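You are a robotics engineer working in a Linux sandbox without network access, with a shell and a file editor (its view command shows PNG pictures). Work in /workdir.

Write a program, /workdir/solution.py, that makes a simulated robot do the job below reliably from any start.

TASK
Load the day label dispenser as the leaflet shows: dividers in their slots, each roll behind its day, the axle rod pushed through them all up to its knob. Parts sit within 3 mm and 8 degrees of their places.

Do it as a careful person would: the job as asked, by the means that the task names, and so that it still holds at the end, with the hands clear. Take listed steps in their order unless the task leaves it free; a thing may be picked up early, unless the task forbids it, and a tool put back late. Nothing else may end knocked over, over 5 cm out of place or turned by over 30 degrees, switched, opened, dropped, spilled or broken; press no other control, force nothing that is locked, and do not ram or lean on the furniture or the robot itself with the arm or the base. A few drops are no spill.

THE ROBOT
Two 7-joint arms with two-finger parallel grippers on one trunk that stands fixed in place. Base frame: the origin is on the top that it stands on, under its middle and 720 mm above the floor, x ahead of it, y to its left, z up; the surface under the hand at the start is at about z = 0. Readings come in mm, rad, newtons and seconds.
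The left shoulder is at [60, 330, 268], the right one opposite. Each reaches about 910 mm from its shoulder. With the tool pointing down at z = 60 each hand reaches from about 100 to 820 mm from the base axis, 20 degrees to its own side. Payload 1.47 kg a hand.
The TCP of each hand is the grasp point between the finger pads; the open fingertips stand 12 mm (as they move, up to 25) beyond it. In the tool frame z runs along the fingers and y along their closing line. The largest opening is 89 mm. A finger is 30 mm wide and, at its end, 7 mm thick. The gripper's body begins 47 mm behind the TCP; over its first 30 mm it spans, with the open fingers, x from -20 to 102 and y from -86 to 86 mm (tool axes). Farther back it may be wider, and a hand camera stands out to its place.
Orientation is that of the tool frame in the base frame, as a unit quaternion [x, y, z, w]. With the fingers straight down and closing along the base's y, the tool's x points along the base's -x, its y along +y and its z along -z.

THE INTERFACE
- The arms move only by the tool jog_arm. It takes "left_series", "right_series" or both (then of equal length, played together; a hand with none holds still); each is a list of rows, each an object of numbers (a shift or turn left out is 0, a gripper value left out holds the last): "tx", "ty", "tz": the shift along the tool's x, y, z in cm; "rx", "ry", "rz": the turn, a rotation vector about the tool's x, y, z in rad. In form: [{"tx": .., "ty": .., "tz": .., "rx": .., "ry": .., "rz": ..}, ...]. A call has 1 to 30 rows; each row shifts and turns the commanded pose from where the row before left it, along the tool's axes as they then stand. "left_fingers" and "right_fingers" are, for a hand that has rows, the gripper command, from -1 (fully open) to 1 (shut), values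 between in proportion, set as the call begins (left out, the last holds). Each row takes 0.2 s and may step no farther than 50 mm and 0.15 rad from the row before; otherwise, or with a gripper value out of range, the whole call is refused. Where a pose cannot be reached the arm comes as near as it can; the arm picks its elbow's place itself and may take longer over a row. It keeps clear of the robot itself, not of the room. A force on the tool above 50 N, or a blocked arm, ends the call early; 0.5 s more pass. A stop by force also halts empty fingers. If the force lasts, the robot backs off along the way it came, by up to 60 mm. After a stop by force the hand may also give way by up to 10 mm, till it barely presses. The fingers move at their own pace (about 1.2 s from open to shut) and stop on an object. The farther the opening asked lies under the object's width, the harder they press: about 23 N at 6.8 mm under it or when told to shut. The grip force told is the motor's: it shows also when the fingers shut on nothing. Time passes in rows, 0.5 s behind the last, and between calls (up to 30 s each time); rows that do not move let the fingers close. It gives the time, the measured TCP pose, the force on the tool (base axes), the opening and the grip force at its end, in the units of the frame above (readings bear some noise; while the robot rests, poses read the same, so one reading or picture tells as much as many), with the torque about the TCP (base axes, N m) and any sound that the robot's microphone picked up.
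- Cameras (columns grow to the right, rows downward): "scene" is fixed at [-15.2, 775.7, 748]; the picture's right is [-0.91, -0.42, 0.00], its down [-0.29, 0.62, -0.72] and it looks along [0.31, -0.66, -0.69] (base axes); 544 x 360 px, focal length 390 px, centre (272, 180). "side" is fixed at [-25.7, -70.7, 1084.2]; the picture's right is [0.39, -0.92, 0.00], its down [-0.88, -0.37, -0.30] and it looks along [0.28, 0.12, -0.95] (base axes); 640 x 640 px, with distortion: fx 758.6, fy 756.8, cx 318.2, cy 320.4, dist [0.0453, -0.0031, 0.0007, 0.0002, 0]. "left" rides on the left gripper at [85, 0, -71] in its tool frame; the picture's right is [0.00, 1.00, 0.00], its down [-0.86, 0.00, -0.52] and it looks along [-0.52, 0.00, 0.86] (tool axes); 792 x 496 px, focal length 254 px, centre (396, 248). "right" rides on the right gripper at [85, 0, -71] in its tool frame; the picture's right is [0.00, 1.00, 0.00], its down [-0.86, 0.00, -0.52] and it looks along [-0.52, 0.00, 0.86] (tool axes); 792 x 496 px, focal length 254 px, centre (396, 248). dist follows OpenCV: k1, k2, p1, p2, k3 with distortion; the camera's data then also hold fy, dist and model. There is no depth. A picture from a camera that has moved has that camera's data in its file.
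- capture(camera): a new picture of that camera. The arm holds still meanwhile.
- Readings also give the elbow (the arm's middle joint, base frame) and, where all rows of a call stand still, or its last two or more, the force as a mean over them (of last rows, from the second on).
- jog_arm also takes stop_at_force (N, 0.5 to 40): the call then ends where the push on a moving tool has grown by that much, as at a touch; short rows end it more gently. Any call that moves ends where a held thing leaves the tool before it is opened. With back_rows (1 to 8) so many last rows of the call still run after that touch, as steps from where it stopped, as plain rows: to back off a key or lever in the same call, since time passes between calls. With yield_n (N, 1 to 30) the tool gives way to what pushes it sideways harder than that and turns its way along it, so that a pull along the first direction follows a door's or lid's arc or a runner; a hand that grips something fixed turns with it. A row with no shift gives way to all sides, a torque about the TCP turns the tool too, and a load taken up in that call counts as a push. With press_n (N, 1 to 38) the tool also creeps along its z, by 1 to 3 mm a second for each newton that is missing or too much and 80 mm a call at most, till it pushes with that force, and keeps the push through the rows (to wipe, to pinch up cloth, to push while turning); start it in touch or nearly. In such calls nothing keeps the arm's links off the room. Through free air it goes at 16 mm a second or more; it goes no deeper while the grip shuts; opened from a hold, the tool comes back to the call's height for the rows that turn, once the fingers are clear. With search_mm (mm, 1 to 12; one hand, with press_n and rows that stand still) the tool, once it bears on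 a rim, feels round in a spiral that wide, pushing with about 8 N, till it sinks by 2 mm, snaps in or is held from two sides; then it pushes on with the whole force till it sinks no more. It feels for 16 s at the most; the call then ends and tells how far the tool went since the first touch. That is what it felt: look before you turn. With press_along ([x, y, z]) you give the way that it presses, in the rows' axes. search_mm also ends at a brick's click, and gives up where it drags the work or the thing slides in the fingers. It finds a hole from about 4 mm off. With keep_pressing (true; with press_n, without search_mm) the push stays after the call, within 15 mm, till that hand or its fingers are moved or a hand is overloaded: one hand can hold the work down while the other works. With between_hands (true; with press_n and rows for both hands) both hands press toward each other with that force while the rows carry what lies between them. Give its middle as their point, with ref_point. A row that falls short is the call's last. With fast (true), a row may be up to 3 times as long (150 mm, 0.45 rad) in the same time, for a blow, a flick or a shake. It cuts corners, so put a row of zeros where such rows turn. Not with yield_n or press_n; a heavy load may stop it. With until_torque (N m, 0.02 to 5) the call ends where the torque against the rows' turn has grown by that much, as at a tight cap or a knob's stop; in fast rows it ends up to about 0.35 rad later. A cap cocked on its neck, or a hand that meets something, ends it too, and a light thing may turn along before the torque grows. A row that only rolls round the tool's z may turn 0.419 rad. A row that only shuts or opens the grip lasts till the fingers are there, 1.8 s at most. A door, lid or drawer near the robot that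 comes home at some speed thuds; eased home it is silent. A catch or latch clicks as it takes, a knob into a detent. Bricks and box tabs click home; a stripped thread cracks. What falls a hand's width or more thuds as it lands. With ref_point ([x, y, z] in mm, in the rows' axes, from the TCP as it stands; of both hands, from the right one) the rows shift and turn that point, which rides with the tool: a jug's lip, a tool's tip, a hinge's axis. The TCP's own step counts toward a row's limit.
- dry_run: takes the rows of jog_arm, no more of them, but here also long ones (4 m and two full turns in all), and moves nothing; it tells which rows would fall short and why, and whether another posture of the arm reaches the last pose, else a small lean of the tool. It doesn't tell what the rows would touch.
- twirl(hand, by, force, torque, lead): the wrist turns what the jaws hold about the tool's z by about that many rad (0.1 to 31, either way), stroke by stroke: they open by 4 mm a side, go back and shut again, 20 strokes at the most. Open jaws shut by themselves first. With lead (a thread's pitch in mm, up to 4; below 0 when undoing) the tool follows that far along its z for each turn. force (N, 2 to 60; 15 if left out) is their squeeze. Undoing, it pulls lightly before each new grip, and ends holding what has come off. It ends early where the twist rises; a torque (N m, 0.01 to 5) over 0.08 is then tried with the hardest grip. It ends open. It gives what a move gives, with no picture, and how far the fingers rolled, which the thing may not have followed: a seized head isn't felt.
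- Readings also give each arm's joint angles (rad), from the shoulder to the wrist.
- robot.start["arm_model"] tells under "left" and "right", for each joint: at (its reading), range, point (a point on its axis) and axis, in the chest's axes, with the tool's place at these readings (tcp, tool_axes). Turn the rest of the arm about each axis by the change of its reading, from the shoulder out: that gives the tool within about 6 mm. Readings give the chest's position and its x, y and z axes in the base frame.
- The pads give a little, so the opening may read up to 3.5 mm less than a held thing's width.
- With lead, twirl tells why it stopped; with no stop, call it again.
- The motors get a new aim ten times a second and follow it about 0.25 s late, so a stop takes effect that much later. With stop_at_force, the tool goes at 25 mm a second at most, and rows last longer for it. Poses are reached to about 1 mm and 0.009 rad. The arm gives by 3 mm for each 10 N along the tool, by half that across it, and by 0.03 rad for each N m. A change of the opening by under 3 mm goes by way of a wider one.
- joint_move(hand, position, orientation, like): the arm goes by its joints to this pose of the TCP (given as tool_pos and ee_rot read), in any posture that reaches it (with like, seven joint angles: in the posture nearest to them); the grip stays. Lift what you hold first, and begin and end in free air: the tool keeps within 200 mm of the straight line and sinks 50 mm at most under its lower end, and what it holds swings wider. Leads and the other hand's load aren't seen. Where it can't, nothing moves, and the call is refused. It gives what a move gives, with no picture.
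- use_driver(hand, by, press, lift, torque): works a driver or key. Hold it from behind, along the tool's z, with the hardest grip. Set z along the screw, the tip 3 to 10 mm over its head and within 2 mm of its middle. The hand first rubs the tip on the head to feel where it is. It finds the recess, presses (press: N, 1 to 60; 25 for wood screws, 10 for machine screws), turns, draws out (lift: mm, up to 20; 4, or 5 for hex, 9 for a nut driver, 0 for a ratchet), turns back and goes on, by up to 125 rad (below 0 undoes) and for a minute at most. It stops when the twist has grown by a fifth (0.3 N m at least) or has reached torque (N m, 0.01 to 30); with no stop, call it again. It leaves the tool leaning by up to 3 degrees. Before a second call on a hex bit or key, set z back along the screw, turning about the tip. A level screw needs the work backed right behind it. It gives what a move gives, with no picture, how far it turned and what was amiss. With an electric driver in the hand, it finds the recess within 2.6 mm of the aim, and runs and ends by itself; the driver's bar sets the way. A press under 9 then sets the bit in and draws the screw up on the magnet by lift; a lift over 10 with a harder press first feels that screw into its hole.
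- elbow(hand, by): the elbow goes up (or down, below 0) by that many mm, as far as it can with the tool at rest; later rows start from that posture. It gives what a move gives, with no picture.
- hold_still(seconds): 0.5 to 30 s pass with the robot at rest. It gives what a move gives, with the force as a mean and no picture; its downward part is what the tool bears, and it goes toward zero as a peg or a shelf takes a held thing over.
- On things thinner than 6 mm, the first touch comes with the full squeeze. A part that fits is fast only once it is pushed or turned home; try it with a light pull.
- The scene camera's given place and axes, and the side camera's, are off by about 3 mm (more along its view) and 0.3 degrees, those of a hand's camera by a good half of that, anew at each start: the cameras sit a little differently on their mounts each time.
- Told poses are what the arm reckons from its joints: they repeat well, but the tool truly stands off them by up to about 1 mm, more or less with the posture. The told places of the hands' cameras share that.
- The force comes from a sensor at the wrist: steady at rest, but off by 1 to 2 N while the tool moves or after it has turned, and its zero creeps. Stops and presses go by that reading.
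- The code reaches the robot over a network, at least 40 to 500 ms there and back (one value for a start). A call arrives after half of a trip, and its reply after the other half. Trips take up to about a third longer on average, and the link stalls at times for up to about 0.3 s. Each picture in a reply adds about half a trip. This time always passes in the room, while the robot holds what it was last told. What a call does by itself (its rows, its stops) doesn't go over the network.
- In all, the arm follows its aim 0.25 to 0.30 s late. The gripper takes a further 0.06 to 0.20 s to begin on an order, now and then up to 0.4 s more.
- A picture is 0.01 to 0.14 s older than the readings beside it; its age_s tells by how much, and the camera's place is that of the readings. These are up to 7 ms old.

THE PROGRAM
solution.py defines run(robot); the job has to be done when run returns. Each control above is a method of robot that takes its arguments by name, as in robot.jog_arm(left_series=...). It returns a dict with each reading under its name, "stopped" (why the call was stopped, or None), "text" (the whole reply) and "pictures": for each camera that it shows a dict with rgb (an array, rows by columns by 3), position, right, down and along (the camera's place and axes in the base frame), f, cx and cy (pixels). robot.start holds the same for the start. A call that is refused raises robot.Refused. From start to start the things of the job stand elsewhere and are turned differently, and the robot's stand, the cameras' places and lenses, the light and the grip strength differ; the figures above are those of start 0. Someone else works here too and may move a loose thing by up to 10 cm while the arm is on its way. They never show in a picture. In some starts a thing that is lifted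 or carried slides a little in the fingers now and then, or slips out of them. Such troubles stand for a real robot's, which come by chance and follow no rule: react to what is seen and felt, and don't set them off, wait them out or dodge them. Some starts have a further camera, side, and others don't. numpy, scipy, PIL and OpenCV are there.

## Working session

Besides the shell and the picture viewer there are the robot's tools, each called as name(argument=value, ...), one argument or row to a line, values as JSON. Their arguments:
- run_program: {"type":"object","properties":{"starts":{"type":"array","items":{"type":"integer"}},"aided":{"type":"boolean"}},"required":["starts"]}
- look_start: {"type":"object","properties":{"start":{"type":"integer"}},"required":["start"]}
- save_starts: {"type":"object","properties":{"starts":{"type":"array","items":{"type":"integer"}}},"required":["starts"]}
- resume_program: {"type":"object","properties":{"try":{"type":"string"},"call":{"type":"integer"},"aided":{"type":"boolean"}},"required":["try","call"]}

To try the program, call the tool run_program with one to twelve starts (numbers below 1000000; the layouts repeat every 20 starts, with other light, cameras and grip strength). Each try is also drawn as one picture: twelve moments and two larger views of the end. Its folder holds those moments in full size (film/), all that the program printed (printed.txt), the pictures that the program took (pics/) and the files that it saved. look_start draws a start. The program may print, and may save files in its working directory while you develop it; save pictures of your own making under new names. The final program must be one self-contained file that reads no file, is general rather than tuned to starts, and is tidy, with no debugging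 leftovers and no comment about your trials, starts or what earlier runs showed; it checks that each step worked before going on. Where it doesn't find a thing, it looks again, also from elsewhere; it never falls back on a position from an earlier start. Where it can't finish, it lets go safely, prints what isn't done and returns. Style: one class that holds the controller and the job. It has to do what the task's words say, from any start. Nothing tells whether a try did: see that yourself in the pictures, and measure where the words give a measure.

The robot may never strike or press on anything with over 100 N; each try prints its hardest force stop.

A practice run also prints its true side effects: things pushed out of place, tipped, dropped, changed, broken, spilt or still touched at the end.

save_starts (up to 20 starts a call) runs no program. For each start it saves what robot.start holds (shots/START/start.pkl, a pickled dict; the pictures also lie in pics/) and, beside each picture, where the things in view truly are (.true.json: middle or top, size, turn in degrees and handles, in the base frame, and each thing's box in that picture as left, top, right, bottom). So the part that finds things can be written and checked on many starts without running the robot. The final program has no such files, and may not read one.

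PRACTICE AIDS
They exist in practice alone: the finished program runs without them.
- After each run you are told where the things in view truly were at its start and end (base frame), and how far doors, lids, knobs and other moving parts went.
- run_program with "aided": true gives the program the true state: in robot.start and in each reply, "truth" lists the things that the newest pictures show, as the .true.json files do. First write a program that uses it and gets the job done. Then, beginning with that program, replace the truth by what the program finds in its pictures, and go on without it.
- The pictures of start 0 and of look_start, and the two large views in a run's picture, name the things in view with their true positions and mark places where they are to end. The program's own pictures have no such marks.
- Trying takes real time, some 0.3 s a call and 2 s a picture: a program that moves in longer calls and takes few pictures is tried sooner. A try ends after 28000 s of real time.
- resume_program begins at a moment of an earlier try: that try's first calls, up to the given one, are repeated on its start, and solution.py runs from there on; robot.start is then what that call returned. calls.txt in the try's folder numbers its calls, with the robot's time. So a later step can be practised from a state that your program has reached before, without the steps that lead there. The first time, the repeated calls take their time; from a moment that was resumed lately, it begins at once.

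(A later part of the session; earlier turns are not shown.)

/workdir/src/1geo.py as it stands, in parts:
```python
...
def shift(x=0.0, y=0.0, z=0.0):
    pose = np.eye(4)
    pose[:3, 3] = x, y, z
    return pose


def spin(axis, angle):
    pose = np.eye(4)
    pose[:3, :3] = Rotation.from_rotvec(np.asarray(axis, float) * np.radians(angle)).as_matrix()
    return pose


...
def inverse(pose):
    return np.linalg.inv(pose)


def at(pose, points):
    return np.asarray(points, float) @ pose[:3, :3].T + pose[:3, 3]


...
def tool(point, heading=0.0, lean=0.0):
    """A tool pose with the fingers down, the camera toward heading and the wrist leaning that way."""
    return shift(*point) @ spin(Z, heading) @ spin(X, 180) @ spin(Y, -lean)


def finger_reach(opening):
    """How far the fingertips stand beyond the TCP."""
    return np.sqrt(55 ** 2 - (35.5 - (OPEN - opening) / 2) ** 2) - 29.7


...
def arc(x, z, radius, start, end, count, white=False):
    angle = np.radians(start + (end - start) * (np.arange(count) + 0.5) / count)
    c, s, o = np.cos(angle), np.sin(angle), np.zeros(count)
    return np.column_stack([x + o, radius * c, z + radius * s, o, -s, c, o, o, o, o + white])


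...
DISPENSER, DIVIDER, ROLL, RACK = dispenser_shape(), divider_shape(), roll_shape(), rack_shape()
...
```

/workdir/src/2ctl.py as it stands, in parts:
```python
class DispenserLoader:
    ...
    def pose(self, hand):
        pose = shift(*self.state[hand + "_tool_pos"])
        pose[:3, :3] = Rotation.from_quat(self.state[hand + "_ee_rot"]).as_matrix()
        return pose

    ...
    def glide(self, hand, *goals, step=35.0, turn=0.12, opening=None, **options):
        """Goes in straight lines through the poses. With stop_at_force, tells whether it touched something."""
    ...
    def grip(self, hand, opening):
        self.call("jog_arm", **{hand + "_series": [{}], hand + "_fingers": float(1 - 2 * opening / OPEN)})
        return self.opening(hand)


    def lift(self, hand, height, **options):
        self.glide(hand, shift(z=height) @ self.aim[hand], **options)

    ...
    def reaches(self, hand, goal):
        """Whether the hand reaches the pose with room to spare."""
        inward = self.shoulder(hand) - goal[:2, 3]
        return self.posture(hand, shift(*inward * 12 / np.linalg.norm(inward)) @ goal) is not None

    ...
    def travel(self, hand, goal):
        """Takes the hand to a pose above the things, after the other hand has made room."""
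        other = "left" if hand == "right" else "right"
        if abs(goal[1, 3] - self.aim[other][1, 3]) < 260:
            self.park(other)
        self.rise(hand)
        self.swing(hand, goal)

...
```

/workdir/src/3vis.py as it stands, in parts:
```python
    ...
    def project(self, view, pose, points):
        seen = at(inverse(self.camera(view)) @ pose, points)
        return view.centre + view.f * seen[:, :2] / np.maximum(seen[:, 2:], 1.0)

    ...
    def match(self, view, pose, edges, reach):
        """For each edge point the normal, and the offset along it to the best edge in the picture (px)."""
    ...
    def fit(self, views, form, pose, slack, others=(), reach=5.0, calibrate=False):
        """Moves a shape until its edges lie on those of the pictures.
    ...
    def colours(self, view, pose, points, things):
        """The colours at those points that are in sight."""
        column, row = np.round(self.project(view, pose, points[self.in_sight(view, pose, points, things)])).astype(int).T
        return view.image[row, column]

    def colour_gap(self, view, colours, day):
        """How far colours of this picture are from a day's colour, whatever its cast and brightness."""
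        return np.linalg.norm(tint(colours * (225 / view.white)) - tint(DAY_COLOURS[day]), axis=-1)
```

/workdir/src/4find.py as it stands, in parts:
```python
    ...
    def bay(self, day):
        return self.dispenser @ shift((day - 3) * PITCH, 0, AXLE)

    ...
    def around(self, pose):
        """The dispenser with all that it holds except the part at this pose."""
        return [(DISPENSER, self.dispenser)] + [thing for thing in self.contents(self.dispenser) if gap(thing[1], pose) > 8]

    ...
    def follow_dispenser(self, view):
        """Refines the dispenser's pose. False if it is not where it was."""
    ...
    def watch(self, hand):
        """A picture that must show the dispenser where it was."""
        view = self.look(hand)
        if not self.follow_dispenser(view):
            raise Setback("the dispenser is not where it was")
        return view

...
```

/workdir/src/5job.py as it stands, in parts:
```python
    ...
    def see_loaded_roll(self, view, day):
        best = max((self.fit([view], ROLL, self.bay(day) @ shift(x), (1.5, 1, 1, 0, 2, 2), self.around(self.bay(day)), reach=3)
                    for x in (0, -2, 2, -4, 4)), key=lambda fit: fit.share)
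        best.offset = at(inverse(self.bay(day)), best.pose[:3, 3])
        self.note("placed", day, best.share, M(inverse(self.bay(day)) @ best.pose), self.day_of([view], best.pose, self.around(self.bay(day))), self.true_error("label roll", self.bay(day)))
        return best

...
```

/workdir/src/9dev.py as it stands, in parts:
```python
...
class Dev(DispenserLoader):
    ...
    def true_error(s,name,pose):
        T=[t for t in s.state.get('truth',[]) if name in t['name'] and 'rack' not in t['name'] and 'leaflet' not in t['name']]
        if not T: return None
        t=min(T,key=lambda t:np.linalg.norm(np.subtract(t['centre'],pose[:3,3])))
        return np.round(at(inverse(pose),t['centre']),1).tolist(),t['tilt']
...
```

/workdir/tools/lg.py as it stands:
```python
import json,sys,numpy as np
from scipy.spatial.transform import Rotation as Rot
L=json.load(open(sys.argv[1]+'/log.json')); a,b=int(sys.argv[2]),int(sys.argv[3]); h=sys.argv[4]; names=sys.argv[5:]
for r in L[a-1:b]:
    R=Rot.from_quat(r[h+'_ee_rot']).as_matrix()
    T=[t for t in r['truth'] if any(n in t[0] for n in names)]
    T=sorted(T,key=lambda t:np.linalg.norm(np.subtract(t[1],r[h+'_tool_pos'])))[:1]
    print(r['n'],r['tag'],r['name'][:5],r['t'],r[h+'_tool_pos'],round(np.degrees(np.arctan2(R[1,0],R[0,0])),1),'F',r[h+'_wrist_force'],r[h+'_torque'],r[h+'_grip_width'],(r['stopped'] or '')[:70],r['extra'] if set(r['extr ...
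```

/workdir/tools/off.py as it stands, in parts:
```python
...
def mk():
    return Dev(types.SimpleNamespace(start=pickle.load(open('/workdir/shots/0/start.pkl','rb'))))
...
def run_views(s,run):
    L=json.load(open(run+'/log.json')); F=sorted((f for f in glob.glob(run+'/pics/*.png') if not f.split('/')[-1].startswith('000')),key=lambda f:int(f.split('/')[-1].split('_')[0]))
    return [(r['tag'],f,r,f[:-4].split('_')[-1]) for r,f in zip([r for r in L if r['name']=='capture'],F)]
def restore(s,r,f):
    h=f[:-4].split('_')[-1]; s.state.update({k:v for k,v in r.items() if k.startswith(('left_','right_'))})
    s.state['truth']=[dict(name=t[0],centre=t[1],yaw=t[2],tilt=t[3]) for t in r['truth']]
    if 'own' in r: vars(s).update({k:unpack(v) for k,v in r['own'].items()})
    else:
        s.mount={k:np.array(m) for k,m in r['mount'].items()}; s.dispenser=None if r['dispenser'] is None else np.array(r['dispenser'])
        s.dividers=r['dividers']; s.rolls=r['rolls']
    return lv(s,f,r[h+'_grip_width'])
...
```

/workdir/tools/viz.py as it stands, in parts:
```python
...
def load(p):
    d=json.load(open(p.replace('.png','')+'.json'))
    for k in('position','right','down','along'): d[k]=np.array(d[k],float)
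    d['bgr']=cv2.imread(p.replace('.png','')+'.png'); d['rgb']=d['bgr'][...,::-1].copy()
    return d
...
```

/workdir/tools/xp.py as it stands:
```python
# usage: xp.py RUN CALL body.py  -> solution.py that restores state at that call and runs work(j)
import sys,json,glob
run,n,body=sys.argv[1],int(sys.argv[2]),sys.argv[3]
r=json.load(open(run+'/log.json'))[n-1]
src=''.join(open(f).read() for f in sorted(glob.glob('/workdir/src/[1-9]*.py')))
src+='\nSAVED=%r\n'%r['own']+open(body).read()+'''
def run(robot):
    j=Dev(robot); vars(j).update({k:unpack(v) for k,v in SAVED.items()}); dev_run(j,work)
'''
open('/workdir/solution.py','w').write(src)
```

```bash
cd /workdir; python3 tools/lg.py runs/019_start48 205 240 left wednesday; grep -E "^(2[0-4][0-9]) " runs/019_start48/notes.txt | cut -c1-170
```

```text
205 set_roll:953 fetch_roll:943 lift:318 glide:291 jog_a 321.9 [304.0, 280.5, 166.0] -2.5 F [0.3, 0.4, -0.5] [-0.06, 0.04, 0.0] 25.2   [([304.0, 281.0, 136.0], -1.0, 90)]
206 set_roll:956 glide:291 jog_a 324.4 [245.8, 122.9, 165.2] 6.9 F [0.1, 0.2, -0.6] [-0.02, 0.0, 0.0] 25.2   [([246.0, 123.0, 135.0], 5.0, 90)]
207 set_roll:957 watch:657 look:569 captu 324.4 [245.8, 122.9, 165.2] 6.9 F [0.1, 0.2, -0.6] [-0.02, 0.0, 0.0] 25.2   [([246.0, 123.0, 135.0], 5.0, 90)]
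208 set_roll:959 glide:291 jog_a 326.4 [245.9, 122.5, 155.5] 6.9 F [0.1, 0.2, -0.2] [-0.03, 0.01, -0.01] 25.2   [([246.0, 123.0, 126.0], 5.0, 90)]
209 set_roll:960 glide:291 jog_a 329.7 [245.7, 122.4, 106.0] 6.9 F [0.0, 0.1, -0.4] [-0.01, 0.01, 0.0] 25.2   [([246.0, 123.0, 76.0], 5.0, 90)]
210 set_roll:964 release:330 grip:313 jog_a 331.1 [245.6, 122.4, 105.9] 6.9 F [0.0, -0.3, 0.0] [0.04, -0.01, 0.0] 28.4   [([244.0, 126.0, 47.0], 7.0, 90)]
211 set_roll:966 lift:318 glide:291 jog_a 332.2 [245.5, 122.2, 151.5] 6.9 F [0.2, -0.1, -0.1] [0.0, 0.01, 0.0] 28.4   [([244.0, 126.0, 47.0], 7.0, 90)]
212 check_roll:989 travel:373 swing:269 joint 333.3 [245.3, 122.4, 152.0] 6.9 F [0.0, 0.0, 0.0] [-0.01, 0.01, 0.0] 28.4   [([244.0, 126.0, 47.0], 7.0, 90)]
213 check_roll:990 grip:313 jog_a 334.8 [245.3, 122.4, 151.9] 6.9 F [0.1, 0.1, -0.1] [-0.01, 0.01, 0.0] 29.6   [([244.0, 126.0, 47.0], 7.0, 90)]
214 check_roll:991 watch:657 look:569 captu 334.8 [245.3, 122.4, 151.9] 6.9 F [0.1, 0.1, -0.1] [-0.01, 0.01, 0.0] 29.6   [([244.0, 126.0, 47.0], 7.0, 90)]
215 check_roll:996 ease_roll:978 glide:291 jog_a 336.1 [244.6, 125.4, 110.8] 6.9 F [-0.1, -0.1, 0.0] [0.02, -0.01, 0.0] 0.0   [([244.0, 126.0, 47.0], 7.0, 90)]
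216 check_roll:996 ease_roll:979 grip:313 jog_a 337.0 [244.5, 125.2, 110.8] 6.9 F [-0.2, 0.0, 0.1] [0.0, -0.02, -0.01] 0.0   [([244.0, 126.0, 47.0], 7.0, 90)]
217 check_roll:996 ease_roll:980 glide:291 jog_a 339.8 [245.0, 125.0, 97.5] 6.9 F [0.3, 0.1, 0.6] [0.02, 0.05, 0.0] 0.0 stopped in row 10 (left hand): the force on the tool changed by as muc  [([244.0, 126.0, 46.0], 7.0, 90)]
218 check_roll:996 ease_roll:982 glide:291 jog_a 343.7 [245.5, 121.6, 97.8] 6.8 F [0.8, 0.6, 2.4] [0.03, 0.03, 0.01] 0.0   [([244.0, 127.0, 46.0], 8.0, 90)]
219 check_roll:996 ease_roll:984 lift:318 glide:291 jog_a 345.0 [244.9, 121.6, 112.4] 6.9 F [0.0, 0.1, -0.4] [-0.02, 0.0, 0.0] 0.0   [([244.0, 127.0, 47.0], 7.0, 90)]
220 check_roll:989 travel:372 rise:359 lift:318 glide:291 jog_a 345.9 [245.1, 122.1, 139.6] 6.9 F [0.2, -0.1, -0.1] [0.01, 0.03, 0.0] 0.0   [([244.0, 127.0, 47.0], 7.0, 90)]
221 check_roll:989 travel:373 swing:269 joint 346.8 [247.7, 101.8, 151.8] 6.9 F [0.0, 0.0, -0.2] [0.0, 0.0, 0.0] 0.0   [([244.0, 127.0, 47.0], 7.0, 90)]
222 check_roll:990 grip:313 jog_a 348.3 [247.8, 101.7, 151.7] 6.9 F [0.1, 0.0, -0.3] [0.0, 0.02, 0.0] 30.0   [([244.0, 127.0, 47.0], 7.0, 90)]
223 check_roll:991 watch:657 look:569 captu 348.3 [247.8, 101.7, 151.7] 6.9 F [0.1, 0.0, -0.3] [0.0, 0.02, 0.0] 30.0   [([244.0, 127.0, 47.0], 7.0, 90)]
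224 check_roll:996 ease_roll:978 glide:291 jog_a 349.7 [245.0, 125.2, 110.5] 6.9 F [0.2, 0.0, -0.2] [0.0, 0.03, 0.01] 0.0   [([244.0, 127.0, 47.0], 7.0, 90)]
225 check_roll:996 ease_roll:979 grip:313 jog_a 350.6 [245.0, 125.0, 110.8] 6.9 F [0.1, 0.0, -0.1] [0.0, 0.02, 0.0] 0.0   [([244.0, 127.0, 47.0], 7.0, 90)]
226 check_roll:996 ease_roll:980 glide:291 jog_a 353.4 [245.1, 124.9, 97.7] 6.9 F [0.0, 0.2, 0.4] [0.01, 0.0, 0.0] 0.0 stopped in row 10 (left hand): the force on the tool changed by as muc  [([244.0, 127.0, 46.0], 7.0, 90)]
227 check_roll:996 ease_roll:982 glide:291 jog_a 357.3 [246.5, 120.3, 97.7] 6.9 F [0.9, 0.8, 3.4] [0.05, -0.04, 0.01] 0.0   [([243.0, 126.0, 47.0], 10.0, 89)]
228 check_roll:996 ease_roll:984 lift:318 glide:291 jog_a 358.6 [245.4, 121.0, 111.2] 6.9 F [0.0, 0.1, -0.3] [-0.02, 0.0, 0.0] 0.0   [([244.0, 127.0, 47.0], 7.0, 90)]
229 check_roll:989 travel:372 rise:359 lift:318 glide:291 jog_a 359.5 [245.9, 120.2, 138.4] 6.9 F [0.0, -0.1, 0.0] [0.02, 0.0, 0.0] 0.0   [([244.0, 127.0, 47.0], 7.0, 90)]
230 check_roll:989 travel:373 swing:269 joint 360.5 [242.9, 142.3, 151.7] 6.9 F [-0.2, -0.1, -0.2] [0.03, -0.03, 0.0] 0.0   [([244.0, 127.0, 47.0], 7.0, 90)]
231 check_roll:990 grip:313 jog_a 361.9 [242.7, 142.2, 151.8] 6.9 F [-0.1, 0.0, -0.3] [0.0, -0.01, 0.0] 30.0   [([244.0, 127.0, 47.0], 7.0, 90)]
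232 check_roll:991 watch:657 look:569 captu 361.9 [242.7, 142.2, 151.8] 6.9 F [-0.1, 0.0, -0.3] [0.0, -0.01, 0.0] 30.0   [([244.0, 127.0, 47.0], 7.0, 90)]
233 check_roll:996 ease_roll:978 glide:291 jog_a 363.3 [244.8, 125.3, 110.5] 6.9 F [0.2, 0.0, -0.2] [0.0, 0.03, 0.0] 0.0   [([244.0, 127.0, 47.0], 7.0, 90)]
234 check_roll:996 ease_roll:979 grip:313 jog_a 364.2 [244.9, 125.6, 110.6] 6.9 F [0.1, 0.1, -0.1] [-0.01, 0.02, 0.0] 0.0   [([244.0, 127.0, 47.0], 7.0, 90)]
235 check_roll:996 ease_roll:980 glide:291 jog_a 366.9 [245.3, 125.0, 97.7] 6.9 F [-0.2, 0.1, 0.6] [0.03, -0.03, 0.0] 0.0 stopped in row 10 (left hand): the force on the tool changed by as muc  [([244.0, 127.0, 46.0], 7.0, 90)]
236 check_roll:996 ease_roll:982 glide:291 jog_a 370.8 [245.6, 121.8, 97.9] 6.9 F [0.1, 0.2, 0.4] [-0.01, 0.0, 0.0] 0.0   [([244.0, 126.0, 47.0], 9.0, 90)]
237 check_roll:996 ease_roll:984 lift:318 glide:291 jog_a 372.3 [245.5, 121.8, 112.5] 6.9 F [-0.1, 0.2, 0.1] [-0.03, -0.02, 0.01] 0.0   [([244.0, 126.0, 47.0], 7.0, 90)]
238 check_roll:989 travel:372 rise:359 lift:318 glide:291 jog_a 373.1 [245.4, 121.8, 139.4] 6.9 F [0.2, -0.1, 0.0] [0.01, 0.02, 0.0] 0.0   [([244.0, 126.0, 47.0], 7.0, 90)]
239 check_roll:989 travel:373 swing:269 joint 374.1 [245.5, 121.8, 151.2] 6.9 F [-0.1, 0.1, 0.0] [-0.02, -0.02, 0.0] 0.0   [([244.0, 126.0, 47.0], 7.0, 90)]
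240 check_roll:990 grip:313 jog_a 375.4 [245.5, 121.9, 151.2] 6.9 F [-0.2, 0.1, -0.1] [-0.01, -0.04, 0.0] 30.0   [([244.0, 126.0, 47.0], 7.0, 90)]
200 roll 2 2.65 0.6 [[-0.6, -0.2, 0.0], 90]
207 follow left [0.72, 0.45, 0.39] 197 [-0.2, 0.2, 0.2, -0.0, -0.0, 0.0]
209 lowered [0.3, 0.4, -0.7]
214 follow left [0.73, 0.41, 0.37] 186 [0.4, -0.4, -0.2, -0.0, -0.0, -0.1]
214 placed 2 0.81 [-2.8, 0.7, 1.7, -0.0, -0.2, -0.1] 2 [[-3.8, -0.6, 0.4], 90]
218 ease 2 -2.85
223 follow left [0.76, 0.45, 0.38] 192 [-0.1, 0.2, 0.2, -0.0, -0.0, 0.0]
223 placed 2 0.69 [-4.5, 0.4, -0.2, 0.0, 3.1, -1.5] 2 [[-4.7, -0.7, 0.2], 90]
227 ease 2 -4.53
232 follow left [0.68, 0.38, 0.31] 183 [0.3, 0.1, -0.1, -0.0, -0.0, -0.0]
232 placed 2 0.61 [-3.4, 0.5, 0.7, 0.0, 0.4, 0.3] 2 [[-4.9, -0.8, 0.4], 90]
236 ease 2 -3.39
241 follow left [0.64, 0.35, 0.32] 182 [-0.2, -0.2, 0.1, -0.0, -0.0, 0.0]
241 placed 2 0.79 [-2.9, 0.4, 1.4, -0.0, -0.2, 0.0] 2 [[-3.8, -0.7, 0.3], 90]
245 ease 2 -2.85
```

```bash
cd /workdir; cat > tmp/drops.py <<'E'
import sys,json,glob,re,numpy as np,ast
for pre in sys.argv[1:]:
  allx=[]
  for run in sorted(glob.glob('/workdir/runs/'+pre+'*')):
    N=open(run+'/notes.txt').read().split('\n'); seen=set(); xs=[]
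    for n in N:
        m=re.match(r'(\d+) placed (\d) ([\d.]+) (\[.*?\]) (\d) (.*)',n)
        if m and m.group(2) not in seen:
            seen.add(m.group(2)); p=ast.literal_eval(m.group(4)); t=ast.literal_eval(m.group(6))
            xs.append((p[0],t[0][0] if t else None))
    print(run.split('/')[-1],' '.join(f"{a:5.1f}({b:4.1f})" for a,b in xs)); allx+=xs
  a=np.array(allx,float); print(pre,a.mean(0),a.std(0),(abs(a[:,0])>1.6).mean(),(abs(a[:,0])>2.2).mean(),np.std(a[:,0]-a[:,1]))
E
python3 tmp/drops.py 017 019; ls runs/019_start48/pics | head -70 | tail -30
```

```text
017_start55   0.1(-0.3)   0.2( 0.1)   0.8(-0.1)  -3.1(-3.7)   0.5( 0.4)   1.1( 0.6)   1.2( 0.8)
017_start56   0.2(-0.6)   0.8(-0.6)   1.0(-0.4)   0.8(-0.3)   1.1( 0.1)  -0.3(-0.7)   0.7(-0.3)
017_start57  -0.2( 0.3)  -0.7( 0.5)  -0.6(-0.3)  -1.0(-0.1)  -0.1( 0.9)  -0.3( 0.1)  -3.2(-2.6)
017_start58  -0.7(-1.1)  -0.0( 0.1)  -0.1(-0.6)  -0.4(-0.6)  -0.7(-0.3)   0.5(-0.3)   0.1(-0.2)
017_start59  -0.5(-0.1)  -0.5( 0.1)   0.1( 0.4)   2.2( 2.6)  -0.5(-0.0)  -0.4(-0.1)  -0.4(-0.8)
017_start60  -1.0(-0.6)  -0.6( 0.6)   0.0( 0.8)  -1.0( 0.1)  -1.3( 0.1)  -1.2(-0.6)  -0.7(-0.3)
017_start61  -0.1( 0.5)  -0.4( 0.6)  -0.7( 1.0)  -0.4( 0.3)   0.1( 0.2)  -0.5( 0.7)  -1.1(-0.1)
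017_start62  -0.8(-0.8)   1.2( 0.2)  -0.3( 0.4)   1.8( 1.5)  -0.9(-0.5)   0.2(-0.0)  -0.1(-0.7)
017_start63   0.0( 0.4)  -0.3(-0.4)   0.6( 0.9)  -0.3(-0.1)  -0.7(-0.6)   0.5( 0.6)   0.8( 0.6)
017_start64   0.0( 0.8)  -0.6(-0.7)  -0.9(-0.5)   0.7( 0.5)   0.8( 0.8)   0.0( 0.0)  -0.1( 0.0)
017_start65  -0.3(-0.1)  -0.9(-0.7)   0.5( 0.6)  -0.6(-0.5)   0.3( 1.0)   0.5( 1.1)
017_start66  -0.5(-0.3)  -1.1( 0.0)  -1.0( 0.0)  -0.9( 0.4)   0.4( 0.4)  -0.5( 0.7)  -1.0(-0.3)
017 [-0.17710843  0.01084337] [0.84715332 0.78372174] 0.04819277108433735 0.024096385542168676 0.6657539598281443
019_start47  -0.4(-0.3)   0.0(-0.1)  -0.6( 0.1)   0.5( 0.6)  -0.1( 0.7)  -0.1( 1.0)  -0.9(-0.2)
019_start48  -0.9(-2.6)   1.4(-0.3)  -2.8(-3.8)
019_start50  -0.0(-0.6)   0.1(-0.4)  -0.5(-0.2)  -0.5(-0.3)   0.1( 0.1)   0.2( 0.1)   0.8( 0.5)
019_start54 
019_start56  -0.3(-0.9)   1.2(-0.6)  -0.2(-1.5)   0.4(-0.3)   2.0( 1.0)   1.3( 0.4)  -1.1(-2.5)
019_start58   1.1( 0.1)   0.8( 0.2)  -0.2(-0.6)   1.5( 0.8)   0.1(-0.1)   2.2( 2.1)  -0.4(-0.5)
019_start59   0.2( 1.0)  -0.1( 0.4)   0.5( 0.6)  -0.9(-0.4)   0.5( 0.0)  -0.5(-0.7)   0.9( 1.1)
019_start65  -0.2(-0.0)  -1.1(-0.5)  -0.1(-0.4)  -0.3(-0.2)  -0.1( 0.1)  -0.3(-0.7)  -3.2(-2.6)
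019 [-9.86864911e-18 -2.31111111e-01] [1.0033278  1.04919487] 0.08888888888888889 0.044444444444444446 0.7029532060361793
078_right.json
078_right.png
080_right.json
080_right.png
092_right.json
092_right.png
093_left.json
093_left.png
103_right.json
103_right.png
105_right.json
105_right.png
117_right.json
117_right.png
118_left.json
118_left.png
127_right.json
127_right.png
129_right.json
129_right.png
141_right.json
141_right.png
142_left.json
142_left.png
151_right.json
151_right.png
154_right.json
154_right.png
165_right.json
165_right.png
```

```bash
cd /workdir; cat > tmp/r1.py <<'E'
exec(open('tools/off.py').read())
s=mk()
for y in (40,90,140):
  s.dispenser=shift(240,y)@spin(Z,-90)
  for hand in('left','right'):
    for heading in(0,180):
      print(y,hand,heading,[int(all(s.reaches(hand,shift(z=dz)@s.bay(d)@tool((0,0,7),heading,-45)@shift(15,0,-22.4)) for dz in(0,60))) for d in range(7)])
E
python3 tmp/r1.py; grep -h "^[0-9]* spot" runs/019*/notes.txt | head -3; python3 - <<'E'
import json,glob
for r in sorted(glob.glob('/workdir/runs/017*')):
    L=json.load(open(r+'/log.json')); print(r[-2:],[round(x[3]) for x in L[-1]['own']['home']['A'][:2]],end='; ')
E
```

```text
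40 left 0 [0, 0, 0, 1, 1, 1, 1]
40 left 180 [1, 1, 1, 1, 1, 1, 1]
40 right 0 [1, 1, 1, 1, 1, 1, 1]
40 right 180 [1, 1, 1, 1, 1, 1, 1]
90 left 0 [0, 0, 0, 0, 1, 1, 1]
90 left 180 [1, 1, 1, 1, 1, 1, 1]
90 right 0 [0, 1, 1, 1, 1, 1, 1]
90 right 180 [1, 1, 1, 1, 1, 1, 1]
140 left 0 [0, 0, 0, 0, 0, 0, 1]
140 left 180 [1, 1, 1, 1, 1, 1, 1]
140 right 0 [0, 0, 1, 1, 1, 1, 1]
140 right 180 [1, 1, 1, 1, 1, 1, 1]
4 spot [0.83, 0.97, 346, [[-0.2, -6.6, 43.0], 0]]
5 spot [0.81, 0.9, 344, [[-0.7, -5.3, 34.7], 0]]
262 spot [0.73, 0.83, 254, [[-0.2, -5.0, 40.3], 0]]
55 [240, 136]; 56 [240, 11]; 57 [240, 115]; 58 [240, 114]; 59 [240, 157]; 60 [240, 112]; 61 [240, 81]; 62 [240, 97]; 63 [240, 150]; 64 [240, 98]; 65 [240, 98]; 66 [240, 111]; 
```

View /workdir/runs/019_start48/pics/142_left.png

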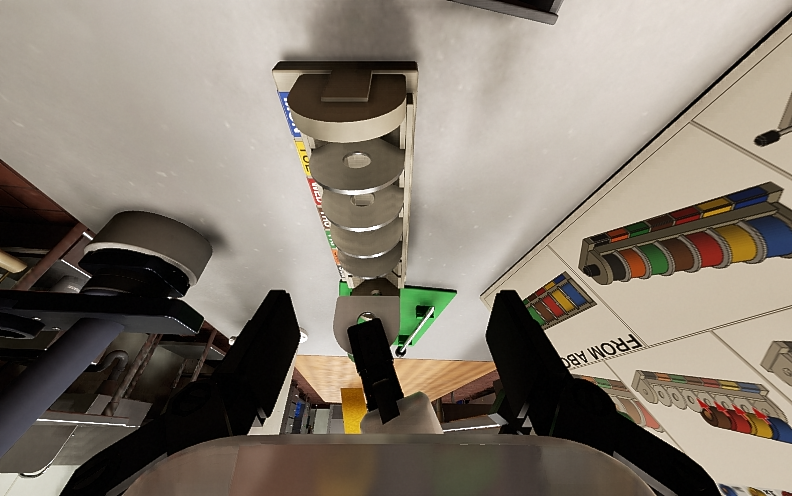

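```bash
cd /workdir; cat > tmp/x2.py <<'E'
def work(j):
    h='left'; day=2
    def hold(x,z=7): return j.bay(day)@tool((x,0,z),180,-45)@shift(15,0,-finger_reach(53))
    def off():
        j.travel(h,shift(z=50)@hold(0)); j.grip(h,76); v=j.watch(h); f=j.see_loaded_roll(v,day)
        print('  see',round(f.share,2),np.round(f.offset,1),j.true_error('wednesday',j.bay(day)))
        return float(f.offset[0])
    x=off()
    for goal,z in((0,7),(2.5,7),(0,5),(-2.5,9),(0,7)):
        dx=goal-x
        start=hold(-dx/2,z)
        t=j.glide(h,start,step=6,stop_at_force=5); 
        w=j.grip(h,44); f0=j.state['left_wrist_force']; t0=j.true_error('wednesday',j.bay(day))
        j.glide(h,shift(z=1.5)@start,shift(z=1.5)@hold(dx/2,z),hold(dx/2,z),step=1.5); f1=j.state['left_wrist_force']; t1=j.true_error('wednesday',j.bay(day))
        j.grip(h,70); j.lift(h,50,step=10)
        print(goal,z,t,w,f0,t0,f1,t1)
        x=off()
E
python3 tools/xp.py runs/019_start48 214 tmp/x2.py
```

```text
(no output)
```

resume_program(
  try="019_start48",
  call=214,
  aided=true,
)

```text
start 48: the program ran to its end; ended at 398 s after 44 calls; force stops 0; side effects: none; picture: runs/020_start48/film.png
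truly, at the start (base frame, mm): label dispenser middle [244.0, 89.0, 40.0], turned -83.0 degrees; monday label roll middle [308.0, 397.0, 35.0], turned -2.0 degrees; tuesday label roll middle [202.0, 343.0, 35.0], turned -2.0 degrees; wednesday label roll middle [304.0, 281.0, 35.0], turned -2.0 degrees; thursday label roll middle [207.0, 459.0, 35.0], turned -2.0 degrees; friday label roll middle [306.0, 339.0, 35.0], turned -2.0 degrees; saturday label roll middle [200.0, 285.0, 35.0], turned -2.0 degrees; sunday label roll middle [204.0, 401.0, 35.0], turned -2.0 degrees; divider middle [260.0, -121.0, 38.0], turned -94.0 degrees; divider middle [258.0, -161.0, 38.0], turned -94.0 degrees; divider middle [255.0, -201.0, 38.0], turned -94.0 degrees; divider middle [253.0, -241.0, 38.0], turned -94.0 degrees; divider middle [250.0, -281.0, 38.0], turned -94.0 degrees; divider middle [248.0, -321.0, 38.0], turned -94.0 degrees; axle rod middle [349.0, -227.0, 28.0], turned 176.0 degrees; day label leaflet middle [558.0, 103.0, 133.0], turned -96.0 degrees
truly, at the end (base frame, mm): label dispenser middle [244.0, 89.0, 40.0], turned -83.0 degrees; monday label roll middle [235.0, 192.0, 47.0], turned 7.0 degrees; tuesday label roll middle [242.0, 156.0, 47.0], turned 7.0 degrees; wednesday label roll middle [245.0, 123.0, 47.0], turned 7.0 degrees; thursday label roll middle [207.0, 459.0, 35.0], turned -2.0 degrees; friday label roll middle [306.0, 339.0, 35.0], turned -2.0 degrees; saturday label roll middle [200.0, 285.0, 35.0], turned -2.0 degrees; sunday label roll middle [204.0, 401.0, 35.0], turned -2.0 degrees; divider middle [239.0, 173.0, 50.0], turned -83.0 degrees; divider middle [243.0, 141.0, 50.0], turned -83.0 degrees; divider middle [247.0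, 104.0, 50.0], turned -83.0 degrees; divider middle [252.0, 72.0, 50.0], turned -83.0 degrees; divider middle [255.0, 39.0, 50.0], turned -83.0 degrees; divider middle [260.0, 5.0, 50.0], turned -83.0 degrees; axle rod middle [349.0, -227.0, 28.0], turned 176.0 degrees; roll cradle middle [256.0, 370.0, 15.0], turned -92.0 degrees
  see 0.72 [-3.3 -0.2  1.7] ([-3.6, -1.1, 0.3], 90)
0 7 False 50.4 [-0.1, -0.2, 0.0] ([-4.5, 0.0, 0.3], 90) [-0.1, 0.0, -0.3] ([-0.5, -0.5, 0.3], 90)
  see 0.59 [0.2 0.2 0.5] ([-0.5, -0.5, 0.3], 90)
2.5 7 False 50.4 [0.0, -0.1, 0.2] ([-0.5, -0.5, 0.3], 90) [0.0, 0.1, 0.1] ([1.5, -0.8, 0.3], 90)
  see 0.66 [-2.   0.3  0.2] ([1.3, -0.6, 0.3], 90)
0 5 False 51.6 [-0.2, -0.2, 0.2] ([1.5, 0.4, 0.3], 90) [-0.9, 2.2, 6.8] ([2.4, 0.3, 0.3], 89)
  see 0.77 [3.2 0.4 0.8] ([2.6, 0.3, 0.3], 90)
-2.5 9 False 49.6 [-0.1, 0.1, 0.1] ([2.6, 0.3, 0.3], 90) [-0.1, 0.0, -0.4] ([-2.5, -0.1, 0.3], 90)
  see 0.69 [-1.6  0.2  0.8] ([-2.7, -0.4, 0.3], 90)
0 7 False 50.4 [-0.3, 0.0, 0.2] ([-2.7, -0.4, 0.3], 90) [-0.2, -0.1, 0.3] ([-0.7, -0.6, 0.3], 90)
  see 0.81 [0.5 0.4 0.9] ([-0.8, -0.3, 0.3], 90)
DONE
```

```bash
cd /workdir; ls runs/020_start48/pics/*.png | tail -8; python3 - <<'E'
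import cv2,glob,numpy as np
F=sorted(glob.glob('/workdir/runs/020_start48/pics/*left.png'))[-6:]
ims=[cv2.resize(cv2.imread(f)[130:300,320:480],None,fx=3.2,fy=3.2,interpolation=cv2.INTER_CUBIC) for f in F]
cv2.imwrite('/workdir/tmp/a.png',np.vstack([np.hstack(ims[:3]),np.hstack(ims[3:])]))
E
```

```text
runs/020_start48/pics/249_left.png
runs/020_start48/pics/252_left.png
runs/020_start48/pics/261_left.png
runs/020_start48/pics/269_left.png
runs/020_start48/pics/279_left.png
runs/020_start48/pics/287_left.png
runs/020_start48/pics/296_left.png
```

View /workdir/tmp/a.png

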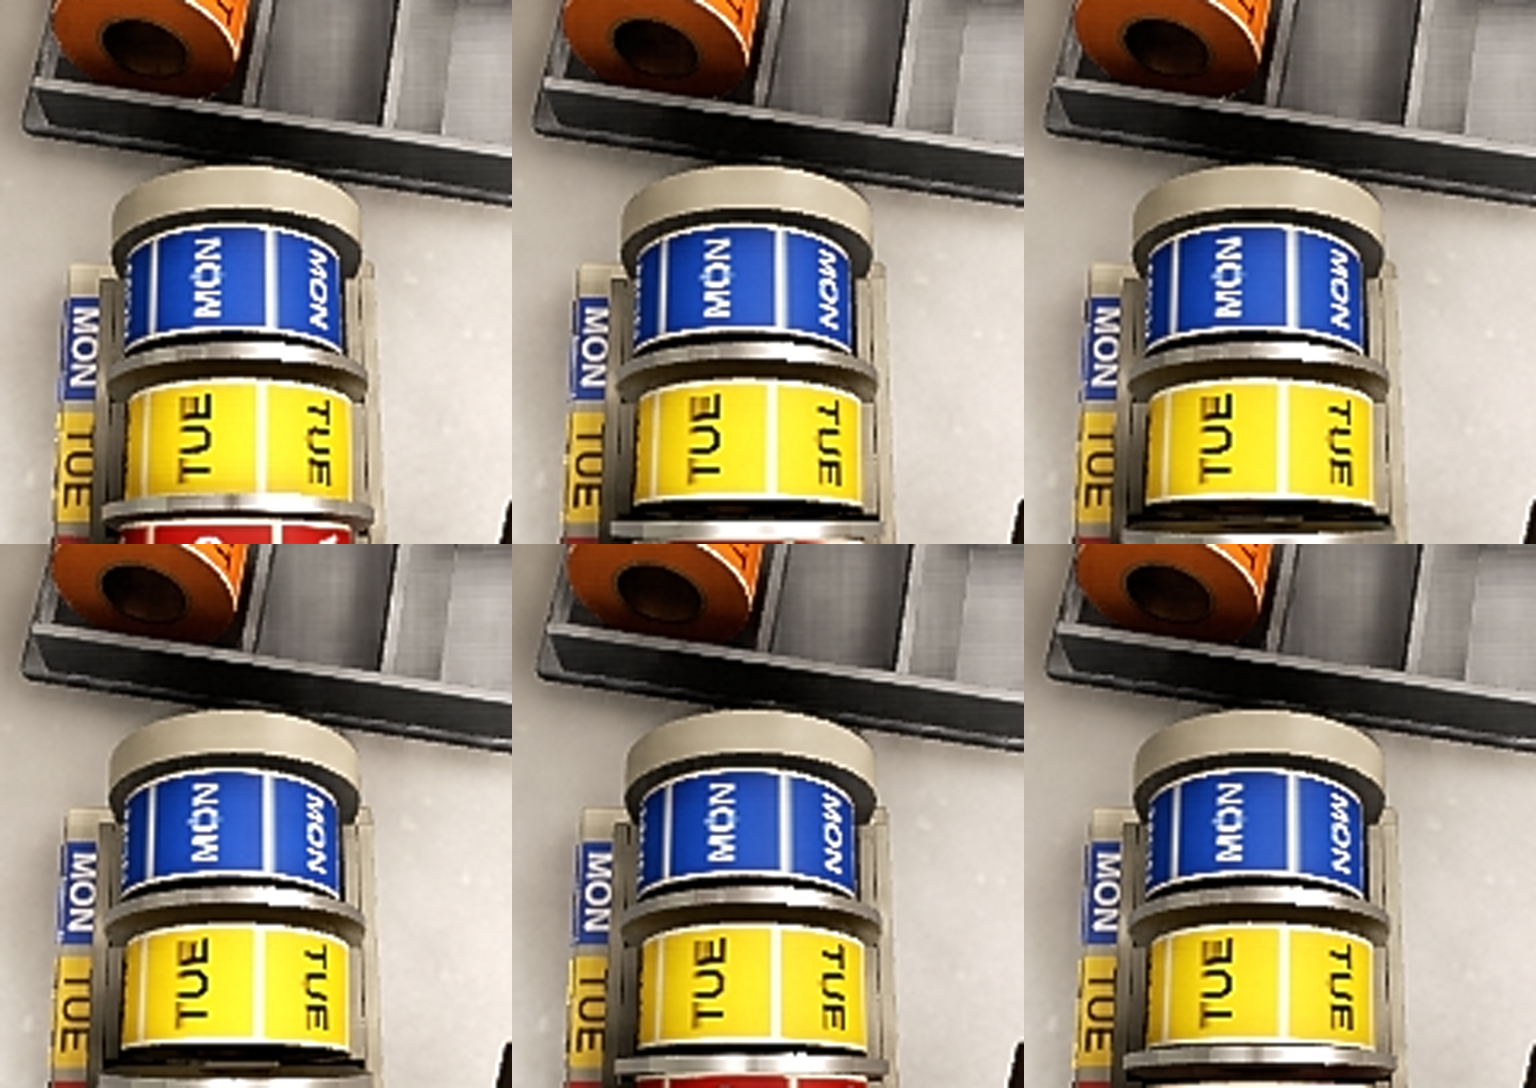

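```bash
cd /workdir; cat > tmp/t_roll.py <<'E'
exec(open('tools/off.py').read())
import ast,re
s=mk()
RIM=np.vstack([arc(x,0,27,50,130,20)[:,:3] for x in(-10.2,10.2)])
def new(s,view,day):
    bay=s.bay(day); others=s.around(bay)
    def merit(fit):
        gaps=s.colour_gap(view,s.colours(view,fit.pose,RIM,[]),day)
        return fit.share+np.exp(-(gaps/0.3)**2).mean()
    fits=[s.fit([view],ROLL,bay@shift(x),(1,1,0.7,0,0.5,2),others,reach=3) for x in np.arange(-4,4.1,1.0)]
    best=max(fits,key=merit); return best,merit(best)
def prof(s,view,day):
    bay=s.bay(day); xs=np.arange(-18,18.01,0.25); ring=arc(0,0,26.8,55,125,24)[:,:3]
    pts=(ring[None]+xs[:,None,None]*X).reshape(-1,3)
    px=s.project(view,bay,pts).astype(np.float32).reshape(len(xs),-1,2)
    col=cv2.remap(view.image,px[...,0],px[...,1],cv2.INTER_LINEAR)
    m=np.exp(-(s.colour_gap(view,col,day)/0.3)**2).mean(1); w=col.min(2).mean(1)/view.white.min()
    f=lambda a,x:np.interp(x,xs,a)
    O=np.arange(-5,5.01,0.1)
    sc=[min(f(w,o-11.7),f(w,o+11.7))+min(f(m,o-10),f(m,o+10))+0.5*(f(w,o-11.7)+f(w,o+11.7)+f(m,o-10)+f(m,o+10)) for o in O]
    return O[np.argmax(sc)],max(sc)
out=[]
for run in sorted(glob.glob('runs/017*')+glob.glob('runs/019*')+glob.glob('runs/020*')):
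    N={}
    for n in open(run+'/notes.txt'):
        m=re.match(r'(\d+) placed (\d) ([\d.]+) (\[.*?\]) (\d) (.*)',n)
        if m: N[int(m.group(1))]=(int(m.group(2)),ast.literal_eval(m.group(4)),ast.literal_eval(m.group(6)))
    V=run_views(s,run)
    if '020' in run:
        F=sorted(glob.glob(run+'/pics/*left.png'))[-6:]; V=[(a,f,r,h) for (a,_,r,h),f in zip(V,F)]
    for tag,f,r,h in V:
        if r['n'] in N and h=='left':
            day,p,t=N[r['n']]; v=restore(s,r,f); s.follow_dispenser(v)
            b,me=new(s,v,day); o=at(inverse(s.bay(day)),b.pose[:3,3]); po,ps=prof(s,v,day)
            out.append((run[-11:],r['n'],day,t[0][0],p[0],round(o[0],1),round(po,1),round(me,2),round(ps,2),'inspect' in tag))
pickle.dump(out,open('tmp/o.pkl','wb'))
A=np.array([o[3:9] for o in out]); 
for k in(1,2,3): print(k,np.mean(A[:,k]-A[:,0]).round(2),np.std(A[:,k]-A[:,0]).round(2),(abs(A[:,k]-A[:,0])>1.8).sum(),len(A))
print(np.percentile(A[:,4],[0,5,50]),np.percentile(A[:,5],[0,5,50]),np.std(A[:,2]-A[:,3]))
for o in out:
    if max(abs(np.array(o[4:7])-o[3]))>1.8 or abs(o[5]-o[6])>0.8: print(*o)
E
time python3 tmp/t_roll.py
```

```text
1 -0.18 0.85 6 267
2 -0.09 0.78 2 267
3 0.03 0.7 0 267
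[0.92  1.143 1.5  ] [1.37  2.272 3.09 ] 0.25053968316330355
017_start57 357 5 0.3 -1.8 -0.9 -0.4 1.26 2.55 True
017_start61 311 1 1.1 -0.8 -0.7 -0.3 1.62 3.0 True
017_start61 315 3 0.6 -1.2 -1.3 -0.8 1.37 2.78 True
017_start61 319 5 1.0 -1.4 -0.4 -0.4 1.46 2.9 True
019_start48 395 2 -3.8 -1.9 -2.1 -2.3 1.63 3.17 False
019_start48 404 2 -3.7 -3.3 -1.8 -2.1 1.57 3.04 False
019_start59 334 3 -0.0 -1.9 -1.5 -0.9 1.3 2.46 True
019_start65 412 5 -0.6 -1.5 -1.3 -0.4 1.35 2.89 True
020_start48 19 2 1.3 -2.0 2.4 2.5 1.14 1.64 False
real	0m34.689s
user	0m34.115s
sys	0m0.440s
```

```bash
cd /workdir; python3 tools/ev.py 017 | cut -c1-200; python3 tools/ev.py 019 | cut -c1-200
```

```text
017_start55 362 str 0 seats 6 rolls [0.4, 0.6, 0.8, -3.0, 1.2, 1.4, 1.6] div [-1.5, -1.3, -0.1, 1.1, -0.7, 0.5] rod [12.]
017_start56 470 str 5 seats 6 rolls [0.4, 0.6, 0.8, 1.0, 1.2, 0.4, 0.6] div [-1.5, -1.3, -0.1, 0.1, -0.7, -0.5] rod [11.]
     213 TROUBLE the Tuesday roll slipped out of the left hand
     288 TROUBLE the Thursday roll slipped out of the left hand
      slide 371 saturday label ['set_roll:954'] d=[-1.0, 0.0, 7.0] tilt 90 t=618.1 held 4s z=166
017_start57 400 str 2 seats 6 rolls [0.4, 0.6, -0.2, 0.0, 1.2, 0.4, -2.4] div [-1.5, -1.3, -0.1, 0.1, 0.3, -1.5] rod [12.]
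     45 TROUBLE the dispenser is not where it was
017_start58 393 str 0 seats 7 rolls [-0.6, 0.6, -0.2, 0.0, 0.2, 0.4, 0.6] div [-1.5, -1.3, 0.9, 1.1, 1.3, 0.5] rod [12.]
     220 TROUBLE the Wednesday roll slipped out of the left hand
      slide 204 tuesday label ['set_roll:958'] d=[-0.0, 0.0, 7.0] tilt 90 t=348.9 held 8s z=106
      slide 131 divider ['set_divider:877', 'carry:333'] d=[2.0, -0.0, 2.0] tilt 2 t=232.8 held 12s z=97
017_start59 403 str 1 seats 7 rolls [0.4, 0.6, 0.8, 3.0, 0.2, 0.4, -0.4] div [-1.5, -1.3, -0.1, 0.1, 0.3, -1.5] rod [12.]
     308 TROUBLE the Sunday roll slipped out of the left hand
      slide 89 divider ['fetch_divider:835', 'lift:317'] d=[1.0, -0.0, 2.0] tilt 1 t=142.5 held 1s z=154
      slide 92 divider ['set_divider:869', 'carry:333'] d=[2.0, 0.0, 6.0] tilt 3 t=149.1 held 8s z=154
017_start60 364 str 0 seats 6 rolls [-0.6, 0.6, 0.8, 0.0, 0.2, -0.6, -0.4] div [-1.5, -1.3, -0.1, 0.1, 0.3, 0.5] rod [12.]
017_start61 364 str 0 seats 6 rolls [0.4, 0.6, 0.8, 0.0, 0.2, 0.4, -0.4] div [-1.5, -0.3, -0.1, 0.1, 0.3, 0.5] rod [12.]
017_start62 469 str 8 seats 7 rolls [-0.6, 0.6, 0.8, 2.0, 0.2, 0.4, -0.4] div [-2.5, -1.3, -0.1, 0.1, -0.7, -0.5] rod [11.]
     439 TROUBLE the knob of the rod is not seen
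     455 TROUBLE the knob of the rod is not seen
     462 TROUBLE the knob of the rod is not seen
     469 TROUBLE the knob of the rod is not seen
017_start63 494 str 8 seats 6 rolls [0.4, -0.4, 0.8, 0.0, -0.8, 0.4, 0.6] div [-1.5, -1.3, 0.9, 0.1, -1.7, 0.5] rod [11.]
     442 TROUBLE the knob of the rod stays 29 mm from the wall
     476 TROUBLE the knob of the rod stays 30 mm from the wall
017_start64 378 str 2 seats 6 rolls [0.4, -1.4, -1.2, 0.0, 0.2, -0.6, -0.4] div [-1.5, -2.3, -0.1, 0.1, -0.7, -0.5] rod [11.]
017_start65 437 str 17 seats 6 rolls [-0.6, -1.4, -0.2, -1.0, -3.8, -2.6, -40.4] div [0.5, -0.3, -0.1, -1.9, -3.7, 2.5] rod [323.]
     320 TROUBLE the Sunday roll slipped out of the left hand
     361 TROUBLE the dividers keep leaning into the Sunday bay
     399 TROUBLE the dividers keep leaning into the Sunday bay
     437 TROUBLE the dividers keep leaning into the Sunday bay
      slide 178 monday label ['set_roll:954'] d=[-1.0, 0.0, 3.0] tilt 90 t=312.9 held 3s z=165
      slide 198 tuesday label ['fetch_roll:942', 'lift:317'] d=[2.0, -0.0, 3.0] tilt 90 t=338.8 held 1s z=167
      slide 319 sunday label ['fetch_roll:942', 'lift:317'] d=[2.0, -0.0, 3.0] tilt 90 t=505.0 held 1s z=167
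017_start66 389 str 0 seats 7 rolls [-1.6, -1.4, -1.2, -1.0, -0.8, -0.6, -1.4] div [-2.5, -2.3, -0.1, 0.1, -0.7, -0.5] rod [11.]
     368 TROUBLE the knob of the rod is not seen
     375 TROUBLE the knob of the rod is not seen
     382 TROUBLE the knob of the rod is not seen
     389 TROUBLE the knob of the rod is not seen
019_start47 375 str 0 seats 6 rolls [-0.6, -0.4, -0.2, 0.0, 0.2, 0.4, -0.4] div [-1.5, -1.3, -0.1, 0.1, 0.3, -0.5] rod [12.]
019_start48 409 str 0 seats 6 rolls [-0.9, 0.9, -1.9, -371.8, -274.4, -267.5, -415.9] div [0.5, -1.0, 3.5, 0.9, 0.3, 0.8] rod [326.4]
     255 TROUBLE the Wednesday roll does not sit in its bay
     307 TROUBLE the Wednesday roll does not sit in its bay
     358 TROUBLE the Wednesday roll does not sit in its bay
     409 TROUBLE the Wednesday roll does not sit in its bay
019_start50 390 str 2 seats 6 rolls [0.4, 0.6, 0.8, 1.0, 1.2, 1.4, 1.6] div [-0.5, 0.7, 0.9, 1.1, 1.3, 1.5] rod [12.]
      slide 127 divider ['set_divider:870', 'carry:334'] d=[1.0, 0.0, 5.0] tilt 2 t=229.8 held 9s z=154
019_start54 154 str 0 seats 5 rolls [-201.6, -187.4, -154.2, -371.0, -279.8, -265.6, -414.4] div [0.5, 2.7, -3.3, 0.9, 1.1, 0.3] rod [304.]
     84 TROUBLE the divider slipped out of the right hand
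019_start56 397 str 2 seats 6 rolls [0.4, 0.6, -0.2, 1.0, 1.2, 1.4, -1.4] div [-1.5, -0.3, -0.1, 0.1, -0.7, -0.5] rod [11.]
019_start58 386 str 1 seats 6 rolls [0.4, 0.6, -0.2, 1.0, 0.2, 1.4, -0.4] div [-1.5, 0.7, 0.9, 0.1, 0.3, -1.5] rod [11.]
019_start59 380 str 1 seats 6 rolls [0.4, 0.6, 0.8, 0.0, 0.2, -0.6, 1.6] div [0.5, -1.3, -0.1, 0.1, 0.3, -1.5] rod [12.]
      slide 86 divider ['set_divider:870', 'carry:334'] d=[1.0, 1.0, 4.0] tilt 2 t=141.7 held 8s z=155
019_start65 457 str 0 seats 6 rolls [0.4, -0.4, -0.2, 0.0, 0.2, -0.6, 1.6] div [-1.5, -0.3, -0.1, 0.1, 0.3, -1.5] rod [12.]
     362 TROUBLE the Sunday roll does not sit in its bay
      slide 89 divider ['set_divider:870', 'carry:334'] d=[1.0, -1.0, 4.0] tilt 1 t=163.9 held 8s z=154
```

```bash
cd /workdir; python3 tools/lg.py runs/019_start54 78 90 right divider | cut -c1-220; ls runs/019_start54/pics | grep png | tr '\n' ' '
```

```text
78 set_divider:865 fetch_divider:823 travel:373 swing:269 joint 145.0 [268.7, -221.3, 133.3] -0.1 F [-0.1, -0.1, 0.3] [0.0, -0.02, -0.01] 19.9   [([263.0, -254.0, 38.0], -90.0, 2)]
79 set_divider:865 fetch_divider:824 look:569 captu 145.0 [268.7, -221.3, 133.3] -0.1 F [-0.1, -0.1, 0.3] [0.0, -0.02, -0.01] 19.9   [([263.0, -254.0, 38.0], -90.0, 2)]
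80 set_divider:865 fetch_divider:831 glide:291 jog_a 146.5 [268.7, -255.7, 111.5] -0.1 F [-0.1, -0.2, -0.1] [0.02, 0.0, -0.03] 19.9   [([263.0, -254.0, 38.0], -90.0, 2)]
81 set_divider:865 fetch_divider:832 glide:291 jog_a 149.2 [268.4, -255.8, 61.7] 0.0 F [0.3, -0.3, 0.3] [0.04, 0.03, 0.0] 19.9   [([263.0, -254.0, 38.0], -90.0, 2)]
82 set_divider:865 fetch_divider:833 take:322 grip:313 jog_a 150.7 [268.9, -255.8, 61.4] 0.0 F [-0.1, 0.1, 0.2] [0.0, -0.02, 0.01] 2.7   [([263.0, -255.0, 38.0], -90.0, 0)]
83 set_divider:865 fetch_divider:835 lift:318 glide:291 jog_a 151.8 [268.8, -255.6, 81.9] 0.0 F [-0.1, 0.0, 0.0] [0.02, -0.01, 0.0] 3.9   [([262.0, -255.0, 38.0], -91.0, 0)]
84 set_divider:865 fetch_divider:836 lift:318 glide:291 jog_a 153.1 [268.4, -255.4, 153.4] 0.0 F [0.2, 0.1, -0.1] [0.0, 0.04, 0.01] 0.0   [([261.0, -254.0, 42.0], -90.0, 10)]
85 trouble:1188 hold_ 155.8 [268.6, -255.4, 153.2] 0.0 F [0.1, 0.0, 0.0] [0.0, 0.01, -0.01] 0.0   [([261.0, -254.0, 42.0], -90.0, 10)]
86 trouble:1188 captu 155.8 [268.6, -255.4, 153.2] 0.0 F [0.1, 0.0, 0.0] [0.0, 0.01, -0.01] 0.0   [([261.0, -254.0, 42.0], -90.0, 10)]
87 regain:1123 loosen:1120 grip:313 jog_a 156.8 [268.6, -255.4, 153.2] 0.0 F [0.1, 0.0, 0.1] [0.0, 0.01, 0.0] 0.0 stopped in row 1 (right hand): the held thing left the tool; the comma  [([261.0, -254.0, 42.0], -90.0, 10
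88 regain:1123 loosen:1120 grip:313 jog_a 158.1 [268.6, -255.4, 153.2] 0.0 F [0.0, -0.1, 0.1] [0.02, 0.0, 0.0] 14.8   [([261.0, -254.0, 42.0], -90.0, 10)]
89 regain:1125 find_dispenser:638 look_at:579 travel:373 swing:269 joint 160.5 [221.7, 90.6, 228.9] -0.1 F [0.2, 0.5, 0.3] [-0.06, 0.04, -0.02] 14.8   [([239.0, 78.0, 50.0], -90.0, 4)]
90 regain:1125 find_dispenser:638 look_at:581 grip:313 jog_a 162.4 [222.2, 90.2, 228.8] -0.1 F [0.3, 0.3, 0.0] [-0.05, 0.04, -0.02] 88.9   [([239.0, 78.0, 50.0], -90.0, 4)]
000_left.png 000_right.png 000_scene.png 000_side.png 007_right.png 009_right.png 012_right.png 014_right.png 016_right.png 020_left.png 023_left.png 025_left.png 028_left.png 032_right.png 045_right.png 047_right.png 059_right.png 060_left.png 071_right.png 073_right.png 085_right.png 086_left.png 096_right.png 098_right.png 106_scene.png 111_right.png 114_right.png 125_right.png 126_left.png 135_right.png 138_right.png 149_right.png 150_left.png 159_right.png 162_right.png 173_right.png 174_left.png 183_right.png 
```

```bash
cd /workdir; python3 - <<'E'
import cv2,glob,numpy as np
d='/workdir/runs/019_start54/pics/'
a=cv2.imread(d+'114_right.png'); b=cv2.imread(d+'138_right.png')
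cv2.imwrite('/workdir/tmp/a.png',np.vstack([cv2.resize(i[40:400,100:700],None,fx=2,fy=2,interpolation=cv2.INTER_CUBIC) for i in(a,b)]))
E
grep -n "stopped in row 1 (right" -r runs/019_start54/calls.txt | cut -c1-400; python3 -c "
import json
L=json.load(open('/workdir/runs/019_start54/log.json')); print(L[86]['stopped']); print([ (r['n'],r['right_grip_force'],r['right_grip_width']) for r in L[80:88]])"
```

```text
stopped in row 1 (right hand): the held thing left the tool; the commanded pose is now the measured one
[(81, 0.0, 19.9), (82, 25.6, 2.7), (83, 0.1, 3.9), (84, 22.1, 0.0), (85, 22.4, 0.0), (86, 22.4, 0.0), (87, 22.3, 0.0), (88, 0.0, 14.8)]
```

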